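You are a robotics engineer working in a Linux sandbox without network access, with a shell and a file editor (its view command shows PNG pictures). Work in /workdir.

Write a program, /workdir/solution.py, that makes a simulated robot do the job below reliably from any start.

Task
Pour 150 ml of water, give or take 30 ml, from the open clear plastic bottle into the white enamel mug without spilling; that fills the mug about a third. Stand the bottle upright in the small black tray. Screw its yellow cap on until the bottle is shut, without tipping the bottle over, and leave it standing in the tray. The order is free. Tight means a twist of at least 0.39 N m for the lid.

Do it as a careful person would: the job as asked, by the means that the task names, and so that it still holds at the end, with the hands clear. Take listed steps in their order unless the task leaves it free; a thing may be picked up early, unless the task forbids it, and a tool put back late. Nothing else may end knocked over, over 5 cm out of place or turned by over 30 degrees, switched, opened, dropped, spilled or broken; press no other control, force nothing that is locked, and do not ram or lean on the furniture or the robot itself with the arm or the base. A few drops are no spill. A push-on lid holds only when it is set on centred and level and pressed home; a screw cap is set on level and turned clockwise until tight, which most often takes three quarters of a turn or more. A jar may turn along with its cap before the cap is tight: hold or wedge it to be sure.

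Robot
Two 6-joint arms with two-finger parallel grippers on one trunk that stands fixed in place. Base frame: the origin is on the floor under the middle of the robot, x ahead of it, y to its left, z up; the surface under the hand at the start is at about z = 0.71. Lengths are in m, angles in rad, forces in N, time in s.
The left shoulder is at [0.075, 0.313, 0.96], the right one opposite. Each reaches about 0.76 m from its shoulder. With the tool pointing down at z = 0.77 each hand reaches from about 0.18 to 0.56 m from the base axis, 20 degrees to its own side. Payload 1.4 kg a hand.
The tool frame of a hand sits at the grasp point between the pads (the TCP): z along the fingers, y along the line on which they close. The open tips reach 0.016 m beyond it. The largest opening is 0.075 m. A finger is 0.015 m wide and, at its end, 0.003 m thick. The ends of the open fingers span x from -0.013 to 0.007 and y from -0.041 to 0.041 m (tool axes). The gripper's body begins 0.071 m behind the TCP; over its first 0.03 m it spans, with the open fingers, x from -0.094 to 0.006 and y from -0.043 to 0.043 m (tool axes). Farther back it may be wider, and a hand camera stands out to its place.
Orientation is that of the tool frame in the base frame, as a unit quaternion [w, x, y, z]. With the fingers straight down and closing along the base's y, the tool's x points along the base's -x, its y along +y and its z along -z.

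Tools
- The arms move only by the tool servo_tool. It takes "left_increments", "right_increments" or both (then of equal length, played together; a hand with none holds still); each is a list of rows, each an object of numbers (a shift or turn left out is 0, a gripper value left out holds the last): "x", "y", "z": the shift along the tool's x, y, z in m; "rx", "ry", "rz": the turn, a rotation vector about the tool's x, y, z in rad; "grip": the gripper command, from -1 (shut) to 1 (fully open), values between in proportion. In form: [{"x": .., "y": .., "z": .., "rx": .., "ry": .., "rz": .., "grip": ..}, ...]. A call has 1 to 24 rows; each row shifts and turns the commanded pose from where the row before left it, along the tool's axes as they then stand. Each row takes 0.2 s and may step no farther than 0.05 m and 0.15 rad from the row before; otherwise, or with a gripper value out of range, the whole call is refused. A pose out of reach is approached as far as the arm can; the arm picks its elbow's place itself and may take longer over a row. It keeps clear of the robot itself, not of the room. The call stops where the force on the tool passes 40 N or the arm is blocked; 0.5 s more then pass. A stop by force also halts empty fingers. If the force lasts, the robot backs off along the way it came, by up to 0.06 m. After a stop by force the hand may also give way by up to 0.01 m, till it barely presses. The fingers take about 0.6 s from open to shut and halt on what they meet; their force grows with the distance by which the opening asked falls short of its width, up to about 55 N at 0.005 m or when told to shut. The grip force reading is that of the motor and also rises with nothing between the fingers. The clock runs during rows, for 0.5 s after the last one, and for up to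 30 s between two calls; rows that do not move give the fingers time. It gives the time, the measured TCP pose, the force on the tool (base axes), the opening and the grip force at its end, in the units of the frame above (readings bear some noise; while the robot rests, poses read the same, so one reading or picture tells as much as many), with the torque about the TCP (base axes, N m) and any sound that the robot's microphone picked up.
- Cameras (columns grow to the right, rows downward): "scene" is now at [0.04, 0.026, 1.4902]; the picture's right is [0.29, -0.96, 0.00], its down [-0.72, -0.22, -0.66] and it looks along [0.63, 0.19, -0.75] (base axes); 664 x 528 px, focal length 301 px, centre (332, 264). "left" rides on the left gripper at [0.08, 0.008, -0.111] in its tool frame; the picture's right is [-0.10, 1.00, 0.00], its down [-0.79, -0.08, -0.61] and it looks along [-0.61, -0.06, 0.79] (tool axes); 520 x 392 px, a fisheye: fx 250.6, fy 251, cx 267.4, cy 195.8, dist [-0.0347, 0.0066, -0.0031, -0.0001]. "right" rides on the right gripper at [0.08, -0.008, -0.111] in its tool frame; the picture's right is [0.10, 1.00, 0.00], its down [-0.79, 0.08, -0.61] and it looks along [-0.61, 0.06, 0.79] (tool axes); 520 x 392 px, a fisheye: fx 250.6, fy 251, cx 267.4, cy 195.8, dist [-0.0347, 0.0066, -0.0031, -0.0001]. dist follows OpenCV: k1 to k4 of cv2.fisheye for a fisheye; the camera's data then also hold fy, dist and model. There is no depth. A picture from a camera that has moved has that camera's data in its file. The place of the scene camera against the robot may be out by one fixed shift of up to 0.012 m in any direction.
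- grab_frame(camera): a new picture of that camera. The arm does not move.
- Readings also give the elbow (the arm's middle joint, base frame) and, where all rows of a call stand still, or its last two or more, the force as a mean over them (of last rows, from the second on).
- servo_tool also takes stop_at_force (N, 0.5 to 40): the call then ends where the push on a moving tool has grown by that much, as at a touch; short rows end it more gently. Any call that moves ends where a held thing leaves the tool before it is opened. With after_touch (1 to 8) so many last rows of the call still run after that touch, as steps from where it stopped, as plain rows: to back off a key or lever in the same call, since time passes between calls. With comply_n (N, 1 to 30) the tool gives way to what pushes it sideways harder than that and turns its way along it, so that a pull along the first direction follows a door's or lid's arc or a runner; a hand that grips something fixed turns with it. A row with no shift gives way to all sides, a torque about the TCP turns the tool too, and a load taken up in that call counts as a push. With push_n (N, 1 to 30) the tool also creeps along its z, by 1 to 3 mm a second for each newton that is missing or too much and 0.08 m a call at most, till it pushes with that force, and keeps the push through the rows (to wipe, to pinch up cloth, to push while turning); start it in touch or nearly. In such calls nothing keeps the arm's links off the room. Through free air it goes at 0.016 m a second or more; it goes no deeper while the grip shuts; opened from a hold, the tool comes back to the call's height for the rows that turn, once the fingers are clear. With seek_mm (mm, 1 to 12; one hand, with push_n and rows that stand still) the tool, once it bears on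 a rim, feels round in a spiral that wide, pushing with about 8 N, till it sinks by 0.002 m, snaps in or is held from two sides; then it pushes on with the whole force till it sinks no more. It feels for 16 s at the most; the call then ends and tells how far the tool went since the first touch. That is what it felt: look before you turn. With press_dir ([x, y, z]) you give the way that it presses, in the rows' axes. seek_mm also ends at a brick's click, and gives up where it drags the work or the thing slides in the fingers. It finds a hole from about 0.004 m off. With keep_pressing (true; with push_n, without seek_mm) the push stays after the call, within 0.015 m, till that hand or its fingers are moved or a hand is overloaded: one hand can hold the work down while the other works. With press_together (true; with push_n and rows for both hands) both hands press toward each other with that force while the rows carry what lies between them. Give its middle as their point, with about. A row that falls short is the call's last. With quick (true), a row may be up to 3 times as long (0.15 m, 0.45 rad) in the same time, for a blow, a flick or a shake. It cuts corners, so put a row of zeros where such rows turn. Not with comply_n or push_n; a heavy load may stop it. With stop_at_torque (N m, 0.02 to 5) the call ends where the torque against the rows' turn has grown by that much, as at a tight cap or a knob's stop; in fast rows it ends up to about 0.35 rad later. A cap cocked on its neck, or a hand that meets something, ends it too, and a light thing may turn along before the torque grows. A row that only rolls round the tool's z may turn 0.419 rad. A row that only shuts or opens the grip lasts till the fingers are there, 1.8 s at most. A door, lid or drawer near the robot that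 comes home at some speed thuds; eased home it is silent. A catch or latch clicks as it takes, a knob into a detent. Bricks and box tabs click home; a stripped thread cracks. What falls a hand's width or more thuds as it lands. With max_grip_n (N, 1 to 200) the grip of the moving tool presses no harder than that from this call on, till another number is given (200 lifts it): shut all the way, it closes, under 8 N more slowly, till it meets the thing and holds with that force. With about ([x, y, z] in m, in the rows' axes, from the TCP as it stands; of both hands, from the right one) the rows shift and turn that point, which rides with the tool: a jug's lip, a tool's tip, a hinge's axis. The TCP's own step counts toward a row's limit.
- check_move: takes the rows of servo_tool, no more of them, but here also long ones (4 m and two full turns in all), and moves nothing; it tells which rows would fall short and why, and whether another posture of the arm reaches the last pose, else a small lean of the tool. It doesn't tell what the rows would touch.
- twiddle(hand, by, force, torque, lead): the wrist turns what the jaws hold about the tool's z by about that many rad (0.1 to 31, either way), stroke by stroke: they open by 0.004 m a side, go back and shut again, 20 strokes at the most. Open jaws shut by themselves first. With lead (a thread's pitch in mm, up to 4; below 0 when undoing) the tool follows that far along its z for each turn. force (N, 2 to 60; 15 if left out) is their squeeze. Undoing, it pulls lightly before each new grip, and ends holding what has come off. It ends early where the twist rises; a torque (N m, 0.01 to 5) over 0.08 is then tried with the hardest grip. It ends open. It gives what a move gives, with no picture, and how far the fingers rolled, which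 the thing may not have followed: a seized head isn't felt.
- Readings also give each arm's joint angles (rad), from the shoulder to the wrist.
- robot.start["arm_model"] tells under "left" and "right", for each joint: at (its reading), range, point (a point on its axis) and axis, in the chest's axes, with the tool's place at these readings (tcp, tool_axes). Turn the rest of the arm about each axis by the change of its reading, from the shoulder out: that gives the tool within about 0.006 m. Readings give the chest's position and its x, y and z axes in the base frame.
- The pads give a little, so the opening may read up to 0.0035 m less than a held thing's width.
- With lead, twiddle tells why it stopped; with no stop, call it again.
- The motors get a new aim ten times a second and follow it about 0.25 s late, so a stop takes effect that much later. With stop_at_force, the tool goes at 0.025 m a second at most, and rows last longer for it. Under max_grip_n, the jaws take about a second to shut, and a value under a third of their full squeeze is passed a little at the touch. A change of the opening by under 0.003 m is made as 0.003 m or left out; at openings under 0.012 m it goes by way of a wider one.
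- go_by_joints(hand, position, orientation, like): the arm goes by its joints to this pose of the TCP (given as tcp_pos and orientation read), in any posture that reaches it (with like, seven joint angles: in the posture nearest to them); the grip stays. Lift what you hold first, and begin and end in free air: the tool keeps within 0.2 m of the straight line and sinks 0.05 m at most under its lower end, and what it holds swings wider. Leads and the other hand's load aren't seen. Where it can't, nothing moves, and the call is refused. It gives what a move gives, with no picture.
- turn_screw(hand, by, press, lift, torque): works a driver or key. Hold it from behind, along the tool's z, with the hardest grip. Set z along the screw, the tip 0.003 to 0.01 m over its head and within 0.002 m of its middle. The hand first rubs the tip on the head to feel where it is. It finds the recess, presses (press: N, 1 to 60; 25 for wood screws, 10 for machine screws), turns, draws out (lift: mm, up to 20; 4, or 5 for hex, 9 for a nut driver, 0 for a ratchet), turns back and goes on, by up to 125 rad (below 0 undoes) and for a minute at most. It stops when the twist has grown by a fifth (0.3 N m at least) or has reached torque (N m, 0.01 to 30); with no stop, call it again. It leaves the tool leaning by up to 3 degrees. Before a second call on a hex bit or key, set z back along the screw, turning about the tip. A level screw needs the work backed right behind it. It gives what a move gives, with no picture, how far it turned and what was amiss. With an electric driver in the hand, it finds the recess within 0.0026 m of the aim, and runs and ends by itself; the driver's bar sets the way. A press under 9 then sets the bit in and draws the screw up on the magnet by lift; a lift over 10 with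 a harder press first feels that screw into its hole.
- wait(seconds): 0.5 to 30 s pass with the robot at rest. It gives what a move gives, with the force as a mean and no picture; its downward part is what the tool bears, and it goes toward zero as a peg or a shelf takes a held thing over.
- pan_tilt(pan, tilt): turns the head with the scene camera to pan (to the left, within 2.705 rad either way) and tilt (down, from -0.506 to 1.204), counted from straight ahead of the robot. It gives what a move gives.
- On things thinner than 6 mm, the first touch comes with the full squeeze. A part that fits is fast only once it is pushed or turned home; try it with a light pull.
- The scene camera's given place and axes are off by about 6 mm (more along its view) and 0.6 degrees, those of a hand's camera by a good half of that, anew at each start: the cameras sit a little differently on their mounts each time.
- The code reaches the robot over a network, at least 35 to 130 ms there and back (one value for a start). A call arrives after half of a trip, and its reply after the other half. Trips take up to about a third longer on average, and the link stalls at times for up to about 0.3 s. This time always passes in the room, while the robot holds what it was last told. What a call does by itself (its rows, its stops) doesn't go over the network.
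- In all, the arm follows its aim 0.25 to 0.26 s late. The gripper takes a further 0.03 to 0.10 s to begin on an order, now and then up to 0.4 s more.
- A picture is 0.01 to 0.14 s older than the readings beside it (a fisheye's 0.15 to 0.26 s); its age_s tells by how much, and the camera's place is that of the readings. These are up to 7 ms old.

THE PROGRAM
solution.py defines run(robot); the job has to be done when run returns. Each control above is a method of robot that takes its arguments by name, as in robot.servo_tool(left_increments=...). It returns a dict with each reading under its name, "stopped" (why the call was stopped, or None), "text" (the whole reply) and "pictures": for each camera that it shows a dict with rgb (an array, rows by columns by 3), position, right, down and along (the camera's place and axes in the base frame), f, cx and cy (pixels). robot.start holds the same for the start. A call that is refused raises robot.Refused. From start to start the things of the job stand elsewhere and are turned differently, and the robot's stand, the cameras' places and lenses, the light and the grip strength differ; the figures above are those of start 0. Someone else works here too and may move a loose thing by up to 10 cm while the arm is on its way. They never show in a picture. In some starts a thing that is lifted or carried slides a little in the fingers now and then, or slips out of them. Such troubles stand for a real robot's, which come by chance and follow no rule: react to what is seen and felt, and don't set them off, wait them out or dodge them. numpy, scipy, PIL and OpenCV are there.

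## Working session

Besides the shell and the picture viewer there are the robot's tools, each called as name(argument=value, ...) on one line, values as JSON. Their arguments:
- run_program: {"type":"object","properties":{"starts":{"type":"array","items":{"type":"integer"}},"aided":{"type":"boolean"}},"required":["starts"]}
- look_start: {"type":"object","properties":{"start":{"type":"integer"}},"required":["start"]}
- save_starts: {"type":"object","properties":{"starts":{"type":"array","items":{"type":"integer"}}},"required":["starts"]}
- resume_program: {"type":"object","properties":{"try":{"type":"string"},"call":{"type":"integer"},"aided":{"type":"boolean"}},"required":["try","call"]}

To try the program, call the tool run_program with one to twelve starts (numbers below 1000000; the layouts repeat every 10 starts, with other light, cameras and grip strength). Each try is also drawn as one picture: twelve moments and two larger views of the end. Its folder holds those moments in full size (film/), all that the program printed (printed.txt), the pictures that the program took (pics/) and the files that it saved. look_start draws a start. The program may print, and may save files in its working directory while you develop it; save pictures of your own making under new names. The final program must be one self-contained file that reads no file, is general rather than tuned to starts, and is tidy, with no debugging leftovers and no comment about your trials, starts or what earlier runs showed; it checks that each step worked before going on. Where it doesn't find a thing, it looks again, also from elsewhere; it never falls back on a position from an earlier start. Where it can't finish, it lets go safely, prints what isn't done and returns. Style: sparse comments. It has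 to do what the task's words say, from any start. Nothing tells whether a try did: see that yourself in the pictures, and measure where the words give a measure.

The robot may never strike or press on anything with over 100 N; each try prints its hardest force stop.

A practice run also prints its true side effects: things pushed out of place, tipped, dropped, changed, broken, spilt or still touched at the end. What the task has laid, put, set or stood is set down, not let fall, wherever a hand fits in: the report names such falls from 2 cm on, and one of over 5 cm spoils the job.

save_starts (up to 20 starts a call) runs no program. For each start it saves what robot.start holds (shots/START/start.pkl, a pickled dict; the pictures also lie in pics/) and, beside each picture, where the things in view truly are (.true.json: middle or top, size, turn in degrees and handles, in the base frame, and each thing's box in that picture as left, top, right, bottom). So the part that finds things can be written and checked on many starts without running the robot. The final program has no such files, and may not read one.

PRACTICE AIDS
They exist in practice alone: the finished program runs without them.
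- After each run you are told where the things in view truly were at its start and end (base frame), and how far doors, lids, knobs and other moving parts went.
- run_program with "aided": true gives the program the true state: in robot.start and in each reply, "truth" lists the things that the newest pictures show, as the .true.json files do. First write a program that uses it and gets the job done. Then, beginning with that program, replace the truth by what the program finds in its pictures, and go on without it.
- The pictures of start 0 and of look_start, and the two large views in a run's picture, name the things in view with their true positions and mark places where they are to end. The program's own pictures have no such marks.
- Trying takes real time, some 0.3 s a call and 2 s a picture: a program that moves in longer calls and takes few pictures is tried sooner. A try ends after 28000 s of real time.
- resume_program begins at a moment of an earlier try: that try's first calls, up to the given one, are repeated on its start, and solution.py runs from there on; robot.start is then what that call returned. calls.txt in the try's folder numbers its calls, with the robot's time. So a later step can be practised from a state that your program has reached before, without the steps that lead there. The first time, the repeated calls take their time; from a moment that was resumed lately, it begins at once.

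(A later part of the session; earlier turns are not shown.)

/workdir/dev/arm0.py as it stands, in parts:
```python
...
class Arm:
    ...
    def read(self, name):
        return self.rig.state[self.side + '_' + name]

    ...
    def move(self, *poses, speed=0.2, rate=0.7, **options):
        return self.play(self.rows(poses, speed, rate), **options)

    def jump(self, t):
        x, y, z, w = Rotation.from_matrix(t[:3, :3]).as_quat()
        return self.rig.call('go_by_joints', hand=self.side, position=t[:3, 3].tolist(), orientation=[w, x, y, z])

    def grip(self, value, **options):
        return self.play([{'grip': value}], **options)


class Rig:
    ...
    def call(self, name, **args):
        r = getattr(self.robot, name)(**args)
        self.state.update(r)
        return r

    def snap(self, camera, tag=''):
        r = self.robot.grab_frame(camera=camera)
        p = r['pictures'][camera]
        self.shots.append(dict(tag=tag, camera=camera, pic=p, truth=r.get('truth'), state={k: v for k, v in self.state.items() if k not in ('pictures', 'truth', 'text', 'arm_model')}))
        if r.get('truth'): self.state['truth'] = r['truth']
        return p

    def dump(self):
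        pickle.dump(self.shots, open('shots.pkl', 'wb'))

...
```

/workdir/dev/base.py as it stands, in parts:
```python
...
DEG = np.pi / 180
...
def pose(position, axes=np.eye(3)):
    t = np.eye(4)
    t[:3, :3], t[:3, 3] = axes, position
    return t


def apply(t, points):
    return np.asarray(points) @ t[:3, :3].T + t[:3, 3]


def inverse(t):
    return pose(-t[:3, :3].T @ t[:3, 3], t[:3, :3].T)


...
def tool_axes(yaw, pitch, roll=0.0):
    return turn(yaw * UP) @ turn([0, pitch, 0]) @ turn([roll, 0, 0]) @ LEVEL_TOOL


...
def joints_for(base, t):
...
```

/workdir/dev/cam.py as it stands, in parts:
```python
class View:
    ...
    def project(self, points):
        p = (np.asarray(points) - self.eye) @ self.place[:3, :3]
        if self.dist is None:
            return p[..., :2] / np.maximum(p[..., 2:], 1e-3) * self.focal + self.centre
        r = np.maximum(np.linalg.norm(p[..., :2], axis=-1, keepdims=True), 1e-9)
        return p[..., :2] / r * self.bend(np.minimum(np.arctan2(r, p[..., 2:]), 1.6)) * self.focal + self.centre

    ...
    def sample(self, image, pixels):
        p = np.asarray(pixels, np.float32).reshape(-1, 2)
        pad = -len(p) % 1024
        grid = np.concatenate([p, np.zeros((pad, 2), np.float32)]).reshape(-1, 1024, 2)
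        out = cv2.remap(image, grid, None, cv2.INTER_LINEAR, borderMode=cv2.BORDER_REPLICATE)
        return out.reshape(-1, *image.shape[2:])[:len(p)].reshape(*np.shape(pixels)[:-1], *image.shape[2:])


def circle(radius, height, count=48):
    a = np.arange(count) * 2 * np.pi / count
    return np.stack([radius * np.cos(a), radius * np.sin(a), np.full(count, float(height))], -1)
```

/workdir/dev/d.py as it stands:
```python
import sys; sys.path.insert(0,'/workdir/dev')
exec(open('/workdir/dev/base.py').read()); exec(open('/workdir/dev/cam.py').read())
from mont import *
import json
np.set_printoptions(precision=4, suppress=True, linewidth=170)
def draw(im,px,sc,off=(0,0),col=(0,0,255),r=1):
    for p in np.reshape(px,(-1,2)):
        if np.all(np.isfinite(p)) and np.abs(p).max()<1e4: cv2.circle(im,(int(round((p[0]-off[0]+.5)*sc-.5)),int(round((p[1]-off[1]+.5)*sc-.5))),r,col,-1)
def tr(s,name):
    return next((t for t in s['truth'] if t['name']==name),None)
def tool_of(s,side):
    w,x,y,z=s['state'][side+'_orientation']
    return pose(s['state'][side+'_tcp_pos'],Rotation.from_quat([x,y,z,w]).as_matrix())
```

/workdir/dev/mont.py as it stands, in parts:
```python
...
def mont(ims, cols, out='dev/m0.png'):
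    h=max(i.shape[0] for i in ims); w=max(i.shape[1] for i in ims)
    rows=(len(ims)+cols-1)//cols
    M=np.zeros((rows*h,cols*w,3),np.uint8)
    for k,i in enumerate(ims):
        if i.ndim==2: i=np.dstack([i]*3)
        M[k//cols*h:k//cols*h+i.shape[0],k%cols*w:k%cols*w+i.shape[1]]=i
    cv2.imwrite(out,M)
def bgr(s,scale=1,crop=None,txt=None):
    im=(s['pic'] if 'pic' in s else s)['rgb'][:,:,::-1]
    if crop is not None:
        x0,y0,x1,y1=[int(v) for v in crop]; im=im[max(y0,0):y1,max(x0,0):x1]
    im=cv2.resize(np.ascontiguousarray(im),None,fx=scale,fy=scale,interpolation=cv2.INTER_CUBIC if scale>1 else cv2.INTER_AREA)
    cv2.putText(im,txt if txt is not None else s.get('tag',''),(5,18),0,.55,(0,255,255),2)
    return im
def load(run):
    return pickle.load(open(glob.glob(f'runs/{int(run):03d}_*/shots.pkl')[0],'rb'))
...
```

View /workdir/dev/m0.png

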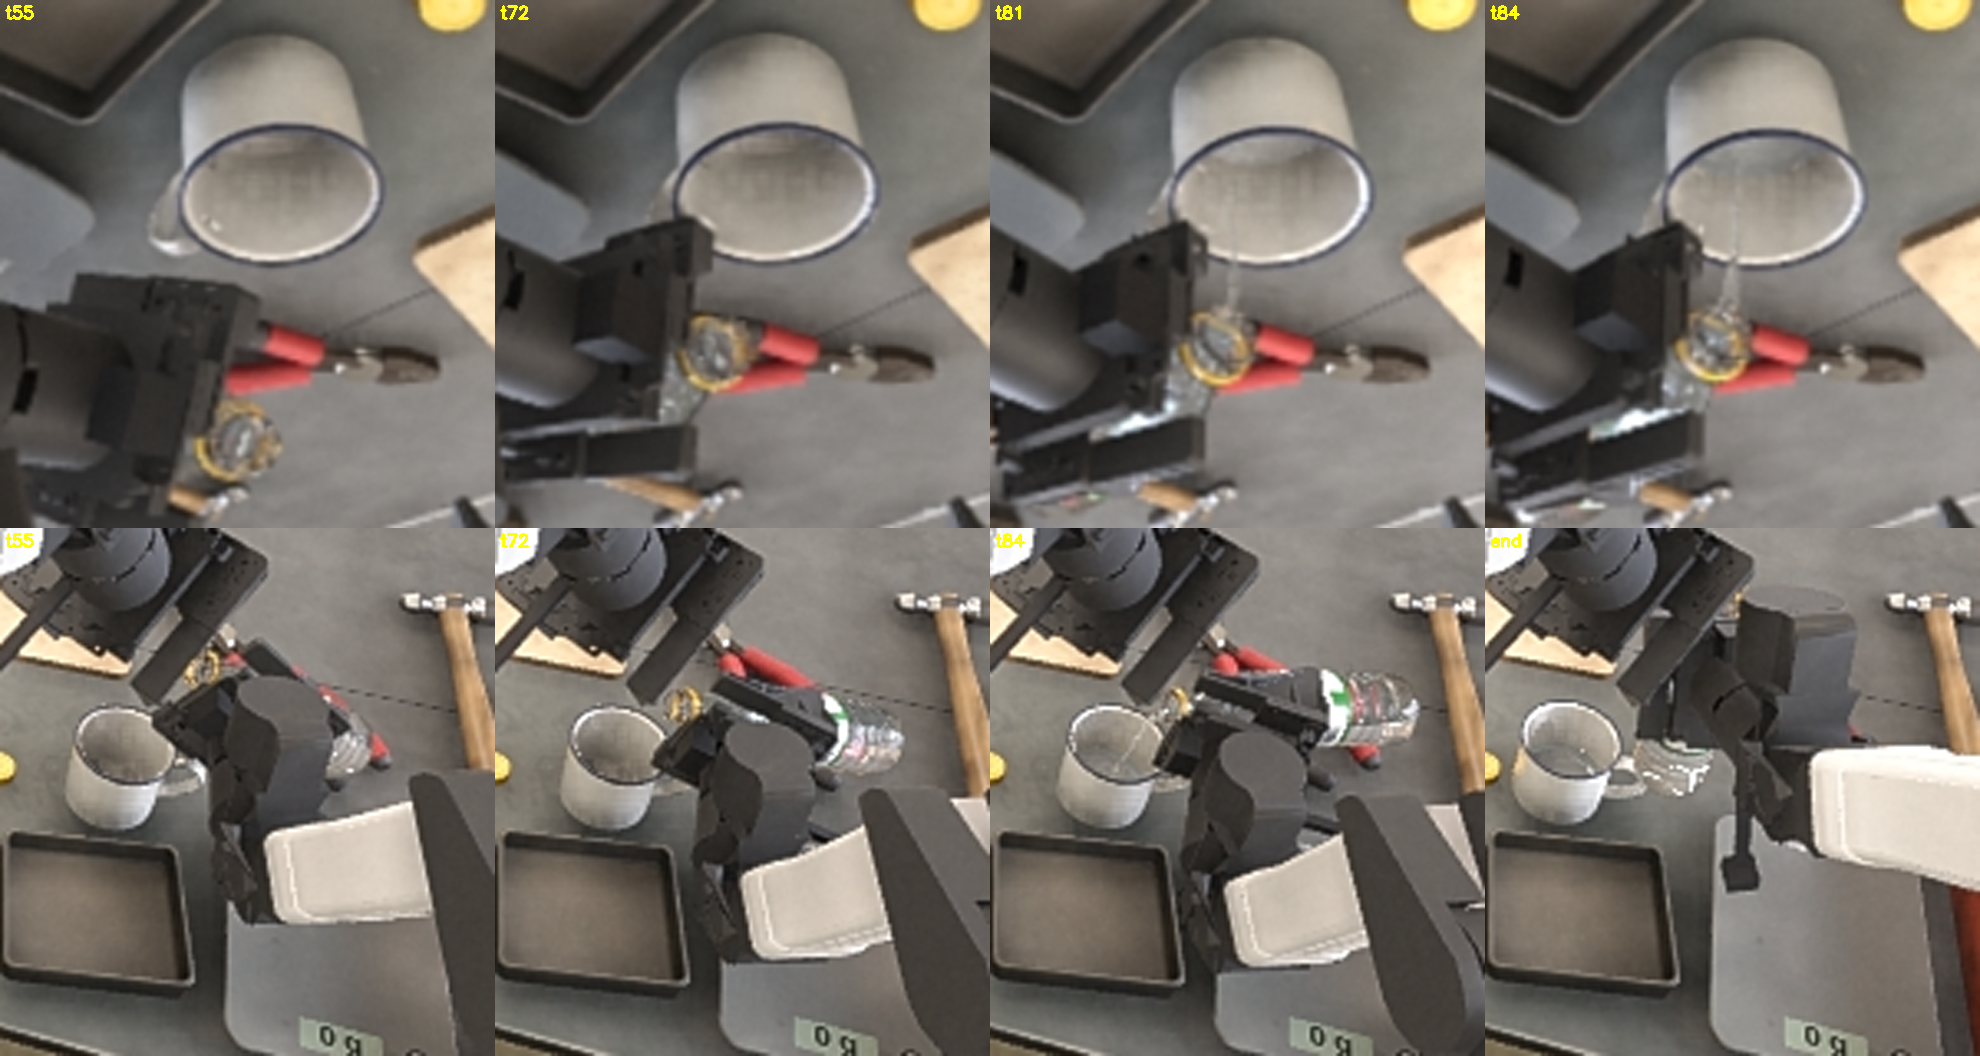

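View /workdir/runs/004_start0/film.png

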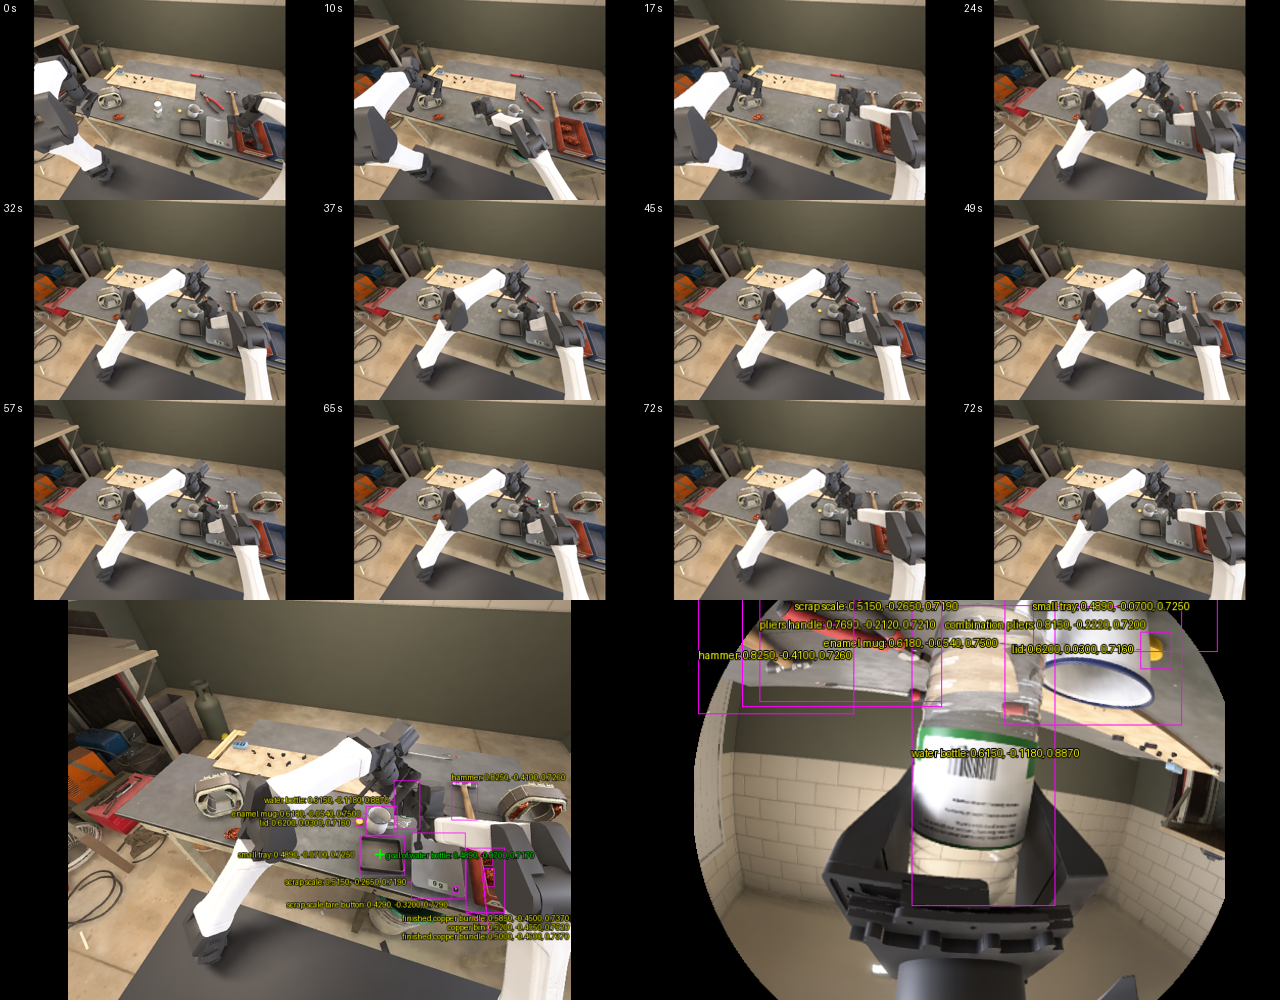

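```bash
cd /workdir; python3 - <<'EOF'
exec(open('dev/d.py').read())
S=load(4)
ims=[bgr(S[i],2.0,(180,0,380,300)) for i in (10,14,22,30,38,42,46,49)]
mont(ims,4)
ims=[bgr(S[7],6,(220,0,330,110)),bgr(S[48],6,(230,0,340,110))]
mont(ims,2,'dev/m1.png')
EOF
```

```text
(no output)
```

View /workdir/dev/m0.png

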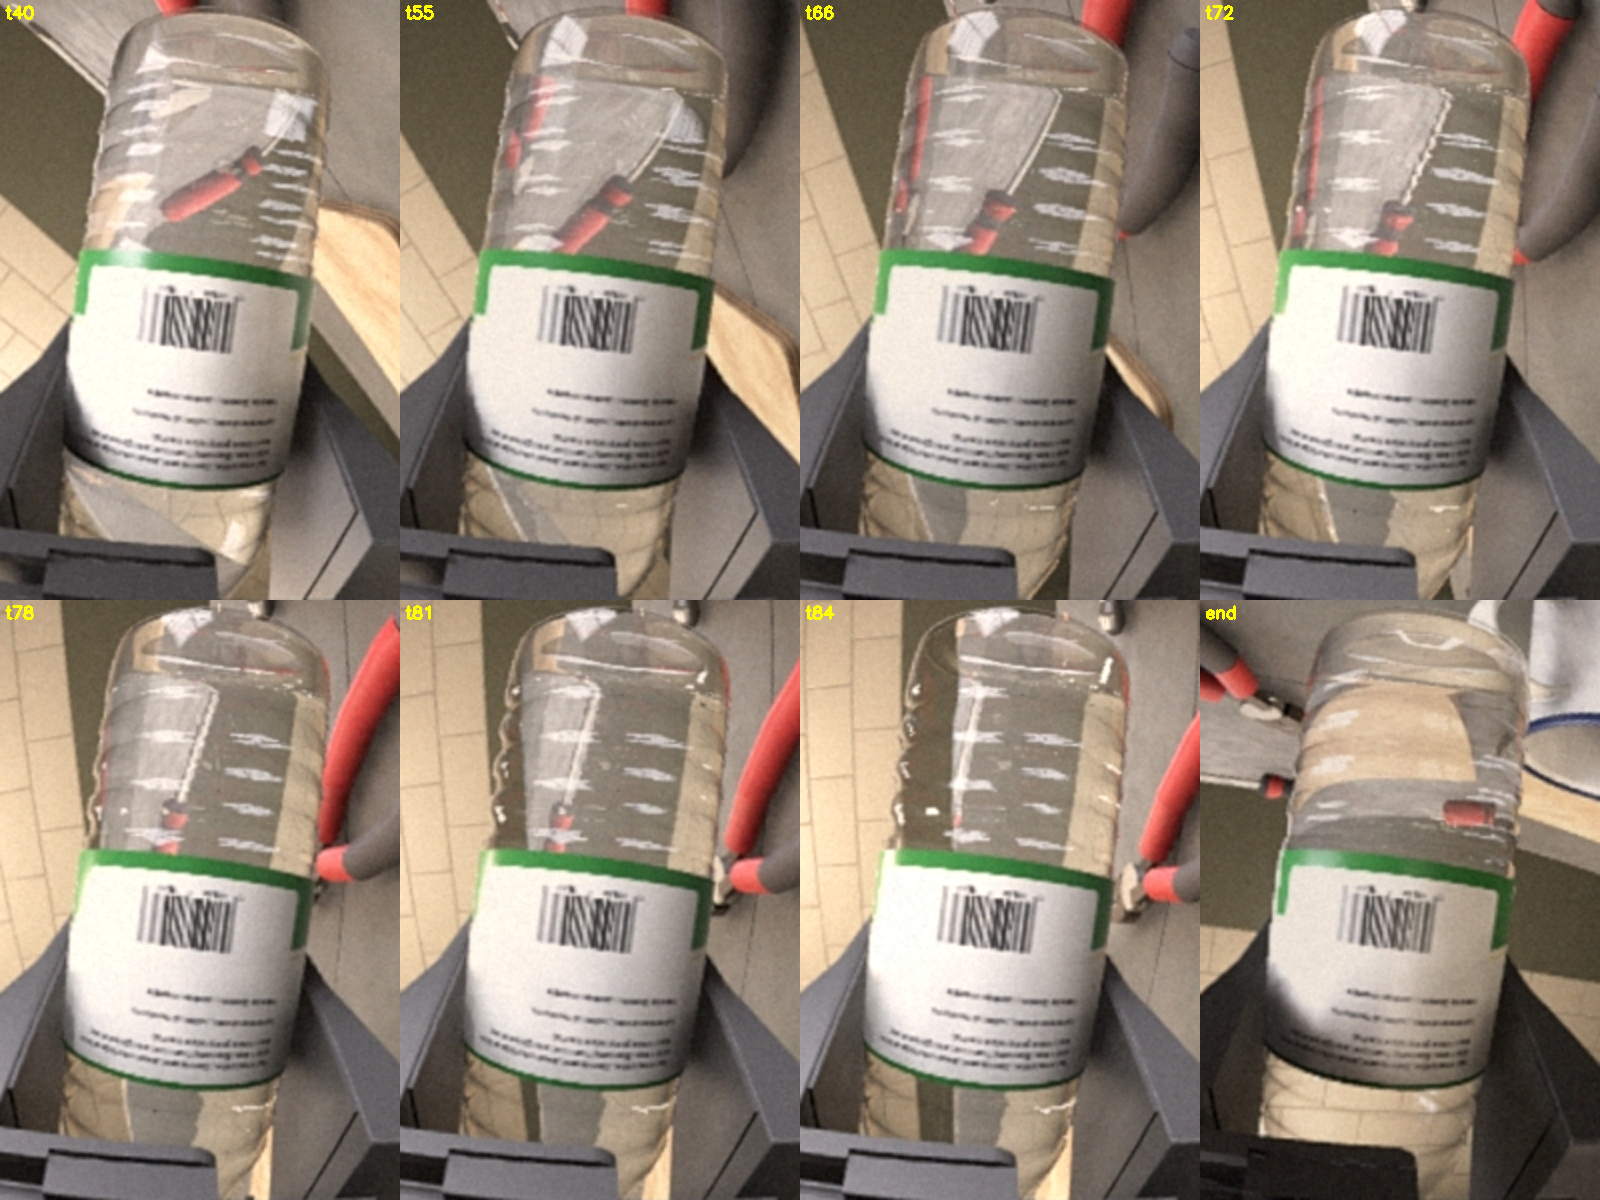

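View /workdir/dev/m1.png

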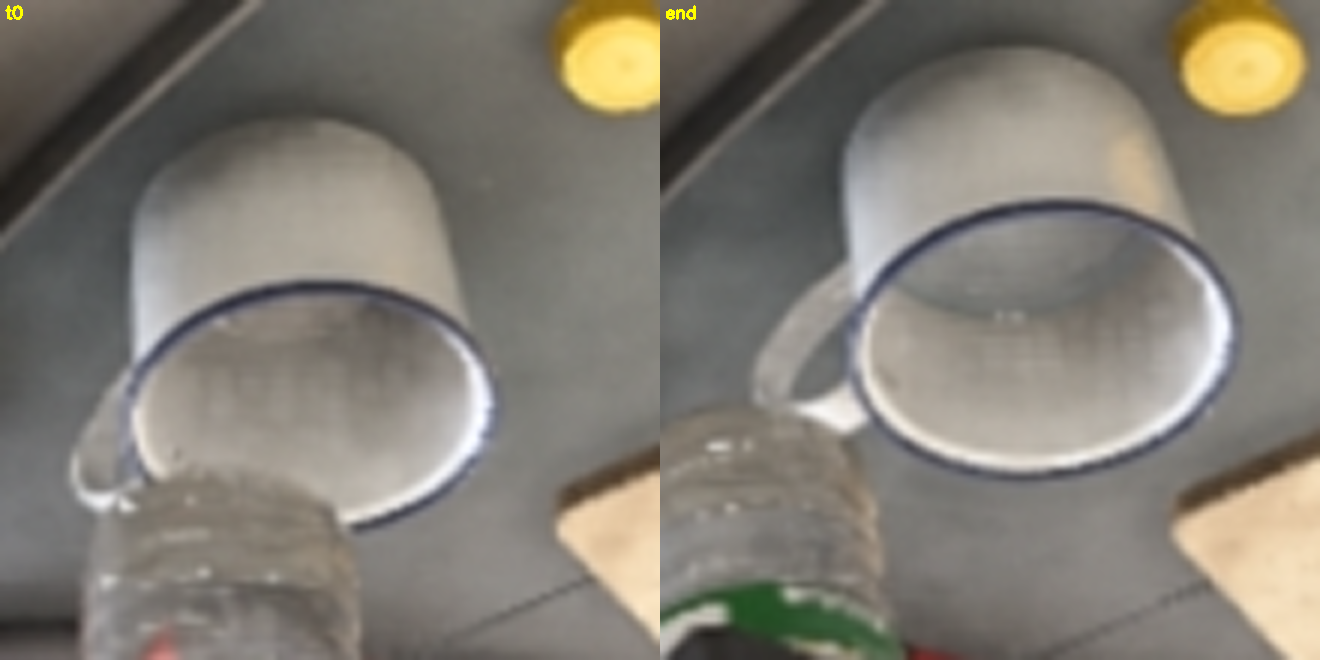

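```bash
cd /workdir; cat > dev/e3.py <<'EOF'

def run(robot):
    rig = Rig(robot)
    L, R = rig.left, rig.right
    try:
        R.jump(pose([0.45, -0.25, 1.05], tool_axes(0.3, 30 * DEG)))
        L.jump(pose([0.40, 0.40, 1.08], tool_axes(-0.2, 30 * DEG)))
        R.move(pose([0.50, -0.15, 1.05], tool_axes(0.0, 0)))
        R.grip(0.6)
        L.move(pose([0.42, 0.10, 1.12], tool_axes(-80 * DEG, 10 * DEG)))
        print(L.tool, joints_for(L.base, L.tool))
        for roll in (0, -90, 90):
            R.move(pose([0.50, -0.15, 1.05], tool_axes(0.0, 0, roll * DEG)))
            R.move(pose([0.50, -0.15, 1.05], tool_axes(0.0, 0, roll * DEG)))
            rig.snap('left', f'roll{roll}'); rig.snap('scene', f'roll{roll}')
        R.move(pose([0.50, -0.15, 1.05], tool_axes(0.0, 0, 0)))
        for g in (1, 0.6, -0.15, -1):
            R.grip(g); rig.call('wait', seconds=0.5)
            print(g, R.read('gripper_width'))
            rig.snap('right', f'g{g}'); rig.snap('left', f'g{g}')
    finally:
        rig.dump()
EOF
cat dev/base.py dev/cam.py dev/arm0.py dev/e3.py > solution.py
```

```text
(no output)
```

run_program(starts=[0])

```text
start 0: the program ran to its end; ended at 30 s after 34 calls; force stops 0; side effects: none; picture: runs/005_start0/film.png
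truly, at the start (base frame, m): water bottle middle [0.539, 0.193, 0.816], turned -158.0 degrees; enamel mug middle [0.624, -0.088, 0.75], turned -89.0 degrees; small tray middle [0.489, -0.07, 0.725], turned 99.0 degrees; scrap scale tare button middle [0.429, -0.32, 0.729], slid to -0.0 (shut 0.0, open 0.002); scrap scale middle [0.515, -0.265, 0.719], turned -90.0 degrees; finished copper bundle middle [0.5, -0.46, 0.737], turned -105.0 degrees; copper bin middle [0.52, -0.455, 0.752], turned -90.0 degrees; finished copper bundle middle [0.585, -0.45, 0.737], turned -80.0 degrees; copper wire ball middle [0.421, 0.487, 0.728], turned -62.0 degrees; plain winding frame middle [0.5, 0.581, 0.791], turned -53.0 degrees; plastic bin middle [0.52, -0.625, 0.752], turned -90.0 degrees; nearly stripped stator middle [0.533, 0.606, 0.791], turned -53.0 degrees; pliers handle middle [0.769, -0.212, 0.721], turned to 0.0 degrees (shut 0.0, open 32.0); copper wire middle [0.557, 0.544, 0.771]; terminal winding frame middle [0.566, 0.631, 0.792], turned -53.0 degrees; lid middle [0.62, 0.03, 0.716], turned -90.0 degrees
truly, at the end (base frame, m): water bottle middle [0.539, 0.193, 0.816], turned -158.0 degrees; enamel mug middle [0.624, -0.088, 0.75], turned -89.0 degrees; small tray middle [0.489, -0.07, 0.725], turned 99.0 degrees; scrap scale middle [0.515, -0.265, 0.719], turned -90.0 degrees; scrap scale tare button middle [0.429, -0.32, 0.729], slid to -0.0 (shut 0.0, open 0.002); lid middle [0.62, 0.03, 0.716], turned -90.0 degrees; pliers handle middle [0.769, -0.212, 0.721], turned to 0.0 degrees (shut 0.0, open 32.0); copper bin middle [0.52, -0.455, 0.752], turned -90.0 degrees; finished copper bundle middle [0.5, -0.46, 0.737], turned -105.0 degrees; finished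 copper bundle middle [0.585, -0.45, 0.737], turned -80.0 degrees; combination pliers middle [0.815, -0.222, 0.72], turned -138.0 degrees
truly, parts that move: scrap scale tare button slides from 0 (shut) to 2 (open) mm: -0 at the start, -0 to -0 on the way, -0 at the end; pliers handle turns from 0 (shut) to 32 (open) degrees: 0 at the start, 0 to 0 on the way, 0 at the end
[[-0.0332  0.9836  0.1771  0.417 ]
 [ 0.1671  0.1802 -0.9693  0.097 ]
 [-0.9854 -0.0026 -0.1704  1.1224]
 [ 0.      0.      0.      1.    ]] (array([-0.1486, -0.0177,  1.8092,  0.2703, -1.2011,  0.4598]), np.float64(0.033488698624788114))
1 0.075
0.6 0.06
-0.15 0.032
-1 0.0
```

```bash
cd /workdir; python3 - <<'EOF'
exec(open('dev/d.py').read())
S=load(5)
ims=[]
def rect(s,ax,off=0):
    v=View(s['pic']); T=tool_of(s,'right')
    u,w=np.meshgrid(np.arange(.04,-.26,-.0005),np.arange(-.13,.13,.0005))
    P=np.zeros(u.shape+(3,)); P[...,2]=u; P[...,ax]=w; P[...,1-ax]=off
    im=v.sample(np.ascontiguousarray(v.rgb[:,:,::-1]),v.project(apply(T,P))).astype(np.float32)
    im=(255*(im/255)**.6).astype(np.uint8).copy()
    for a in np.arange(.04,-.26,-.02):
        x=int(round((.04-a)/.0005)); cv2.putText(im,'%d'%round(a*1000),(x-8,10),0,.3,(0,255,255),1)
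        for b in np.arange(-.12,.13,.02):
            y=int(round((b+.13)/.0005)); cv2.circle(im,(x,y),1,(0,0,255),-1)
            if x==0: cv2.putText(im,'%d'%round(b*1000),(0,y),0,.3,(0,255,255),1)
    cv2.putText(im,str(apply(inverse(T),v.eye).round(2)),(200,510),0,.5,(0,255,255),1)
    return im
ims=[rect(S[0],0,0),rect(S[2],1,0.0),rect(S[4],1,-.09),rect(S[1],1,-.09),rect(S[3],0,0),rect(S[5],0,0)]
mont(ims,3)
EOF
```

```text
(no output)
```

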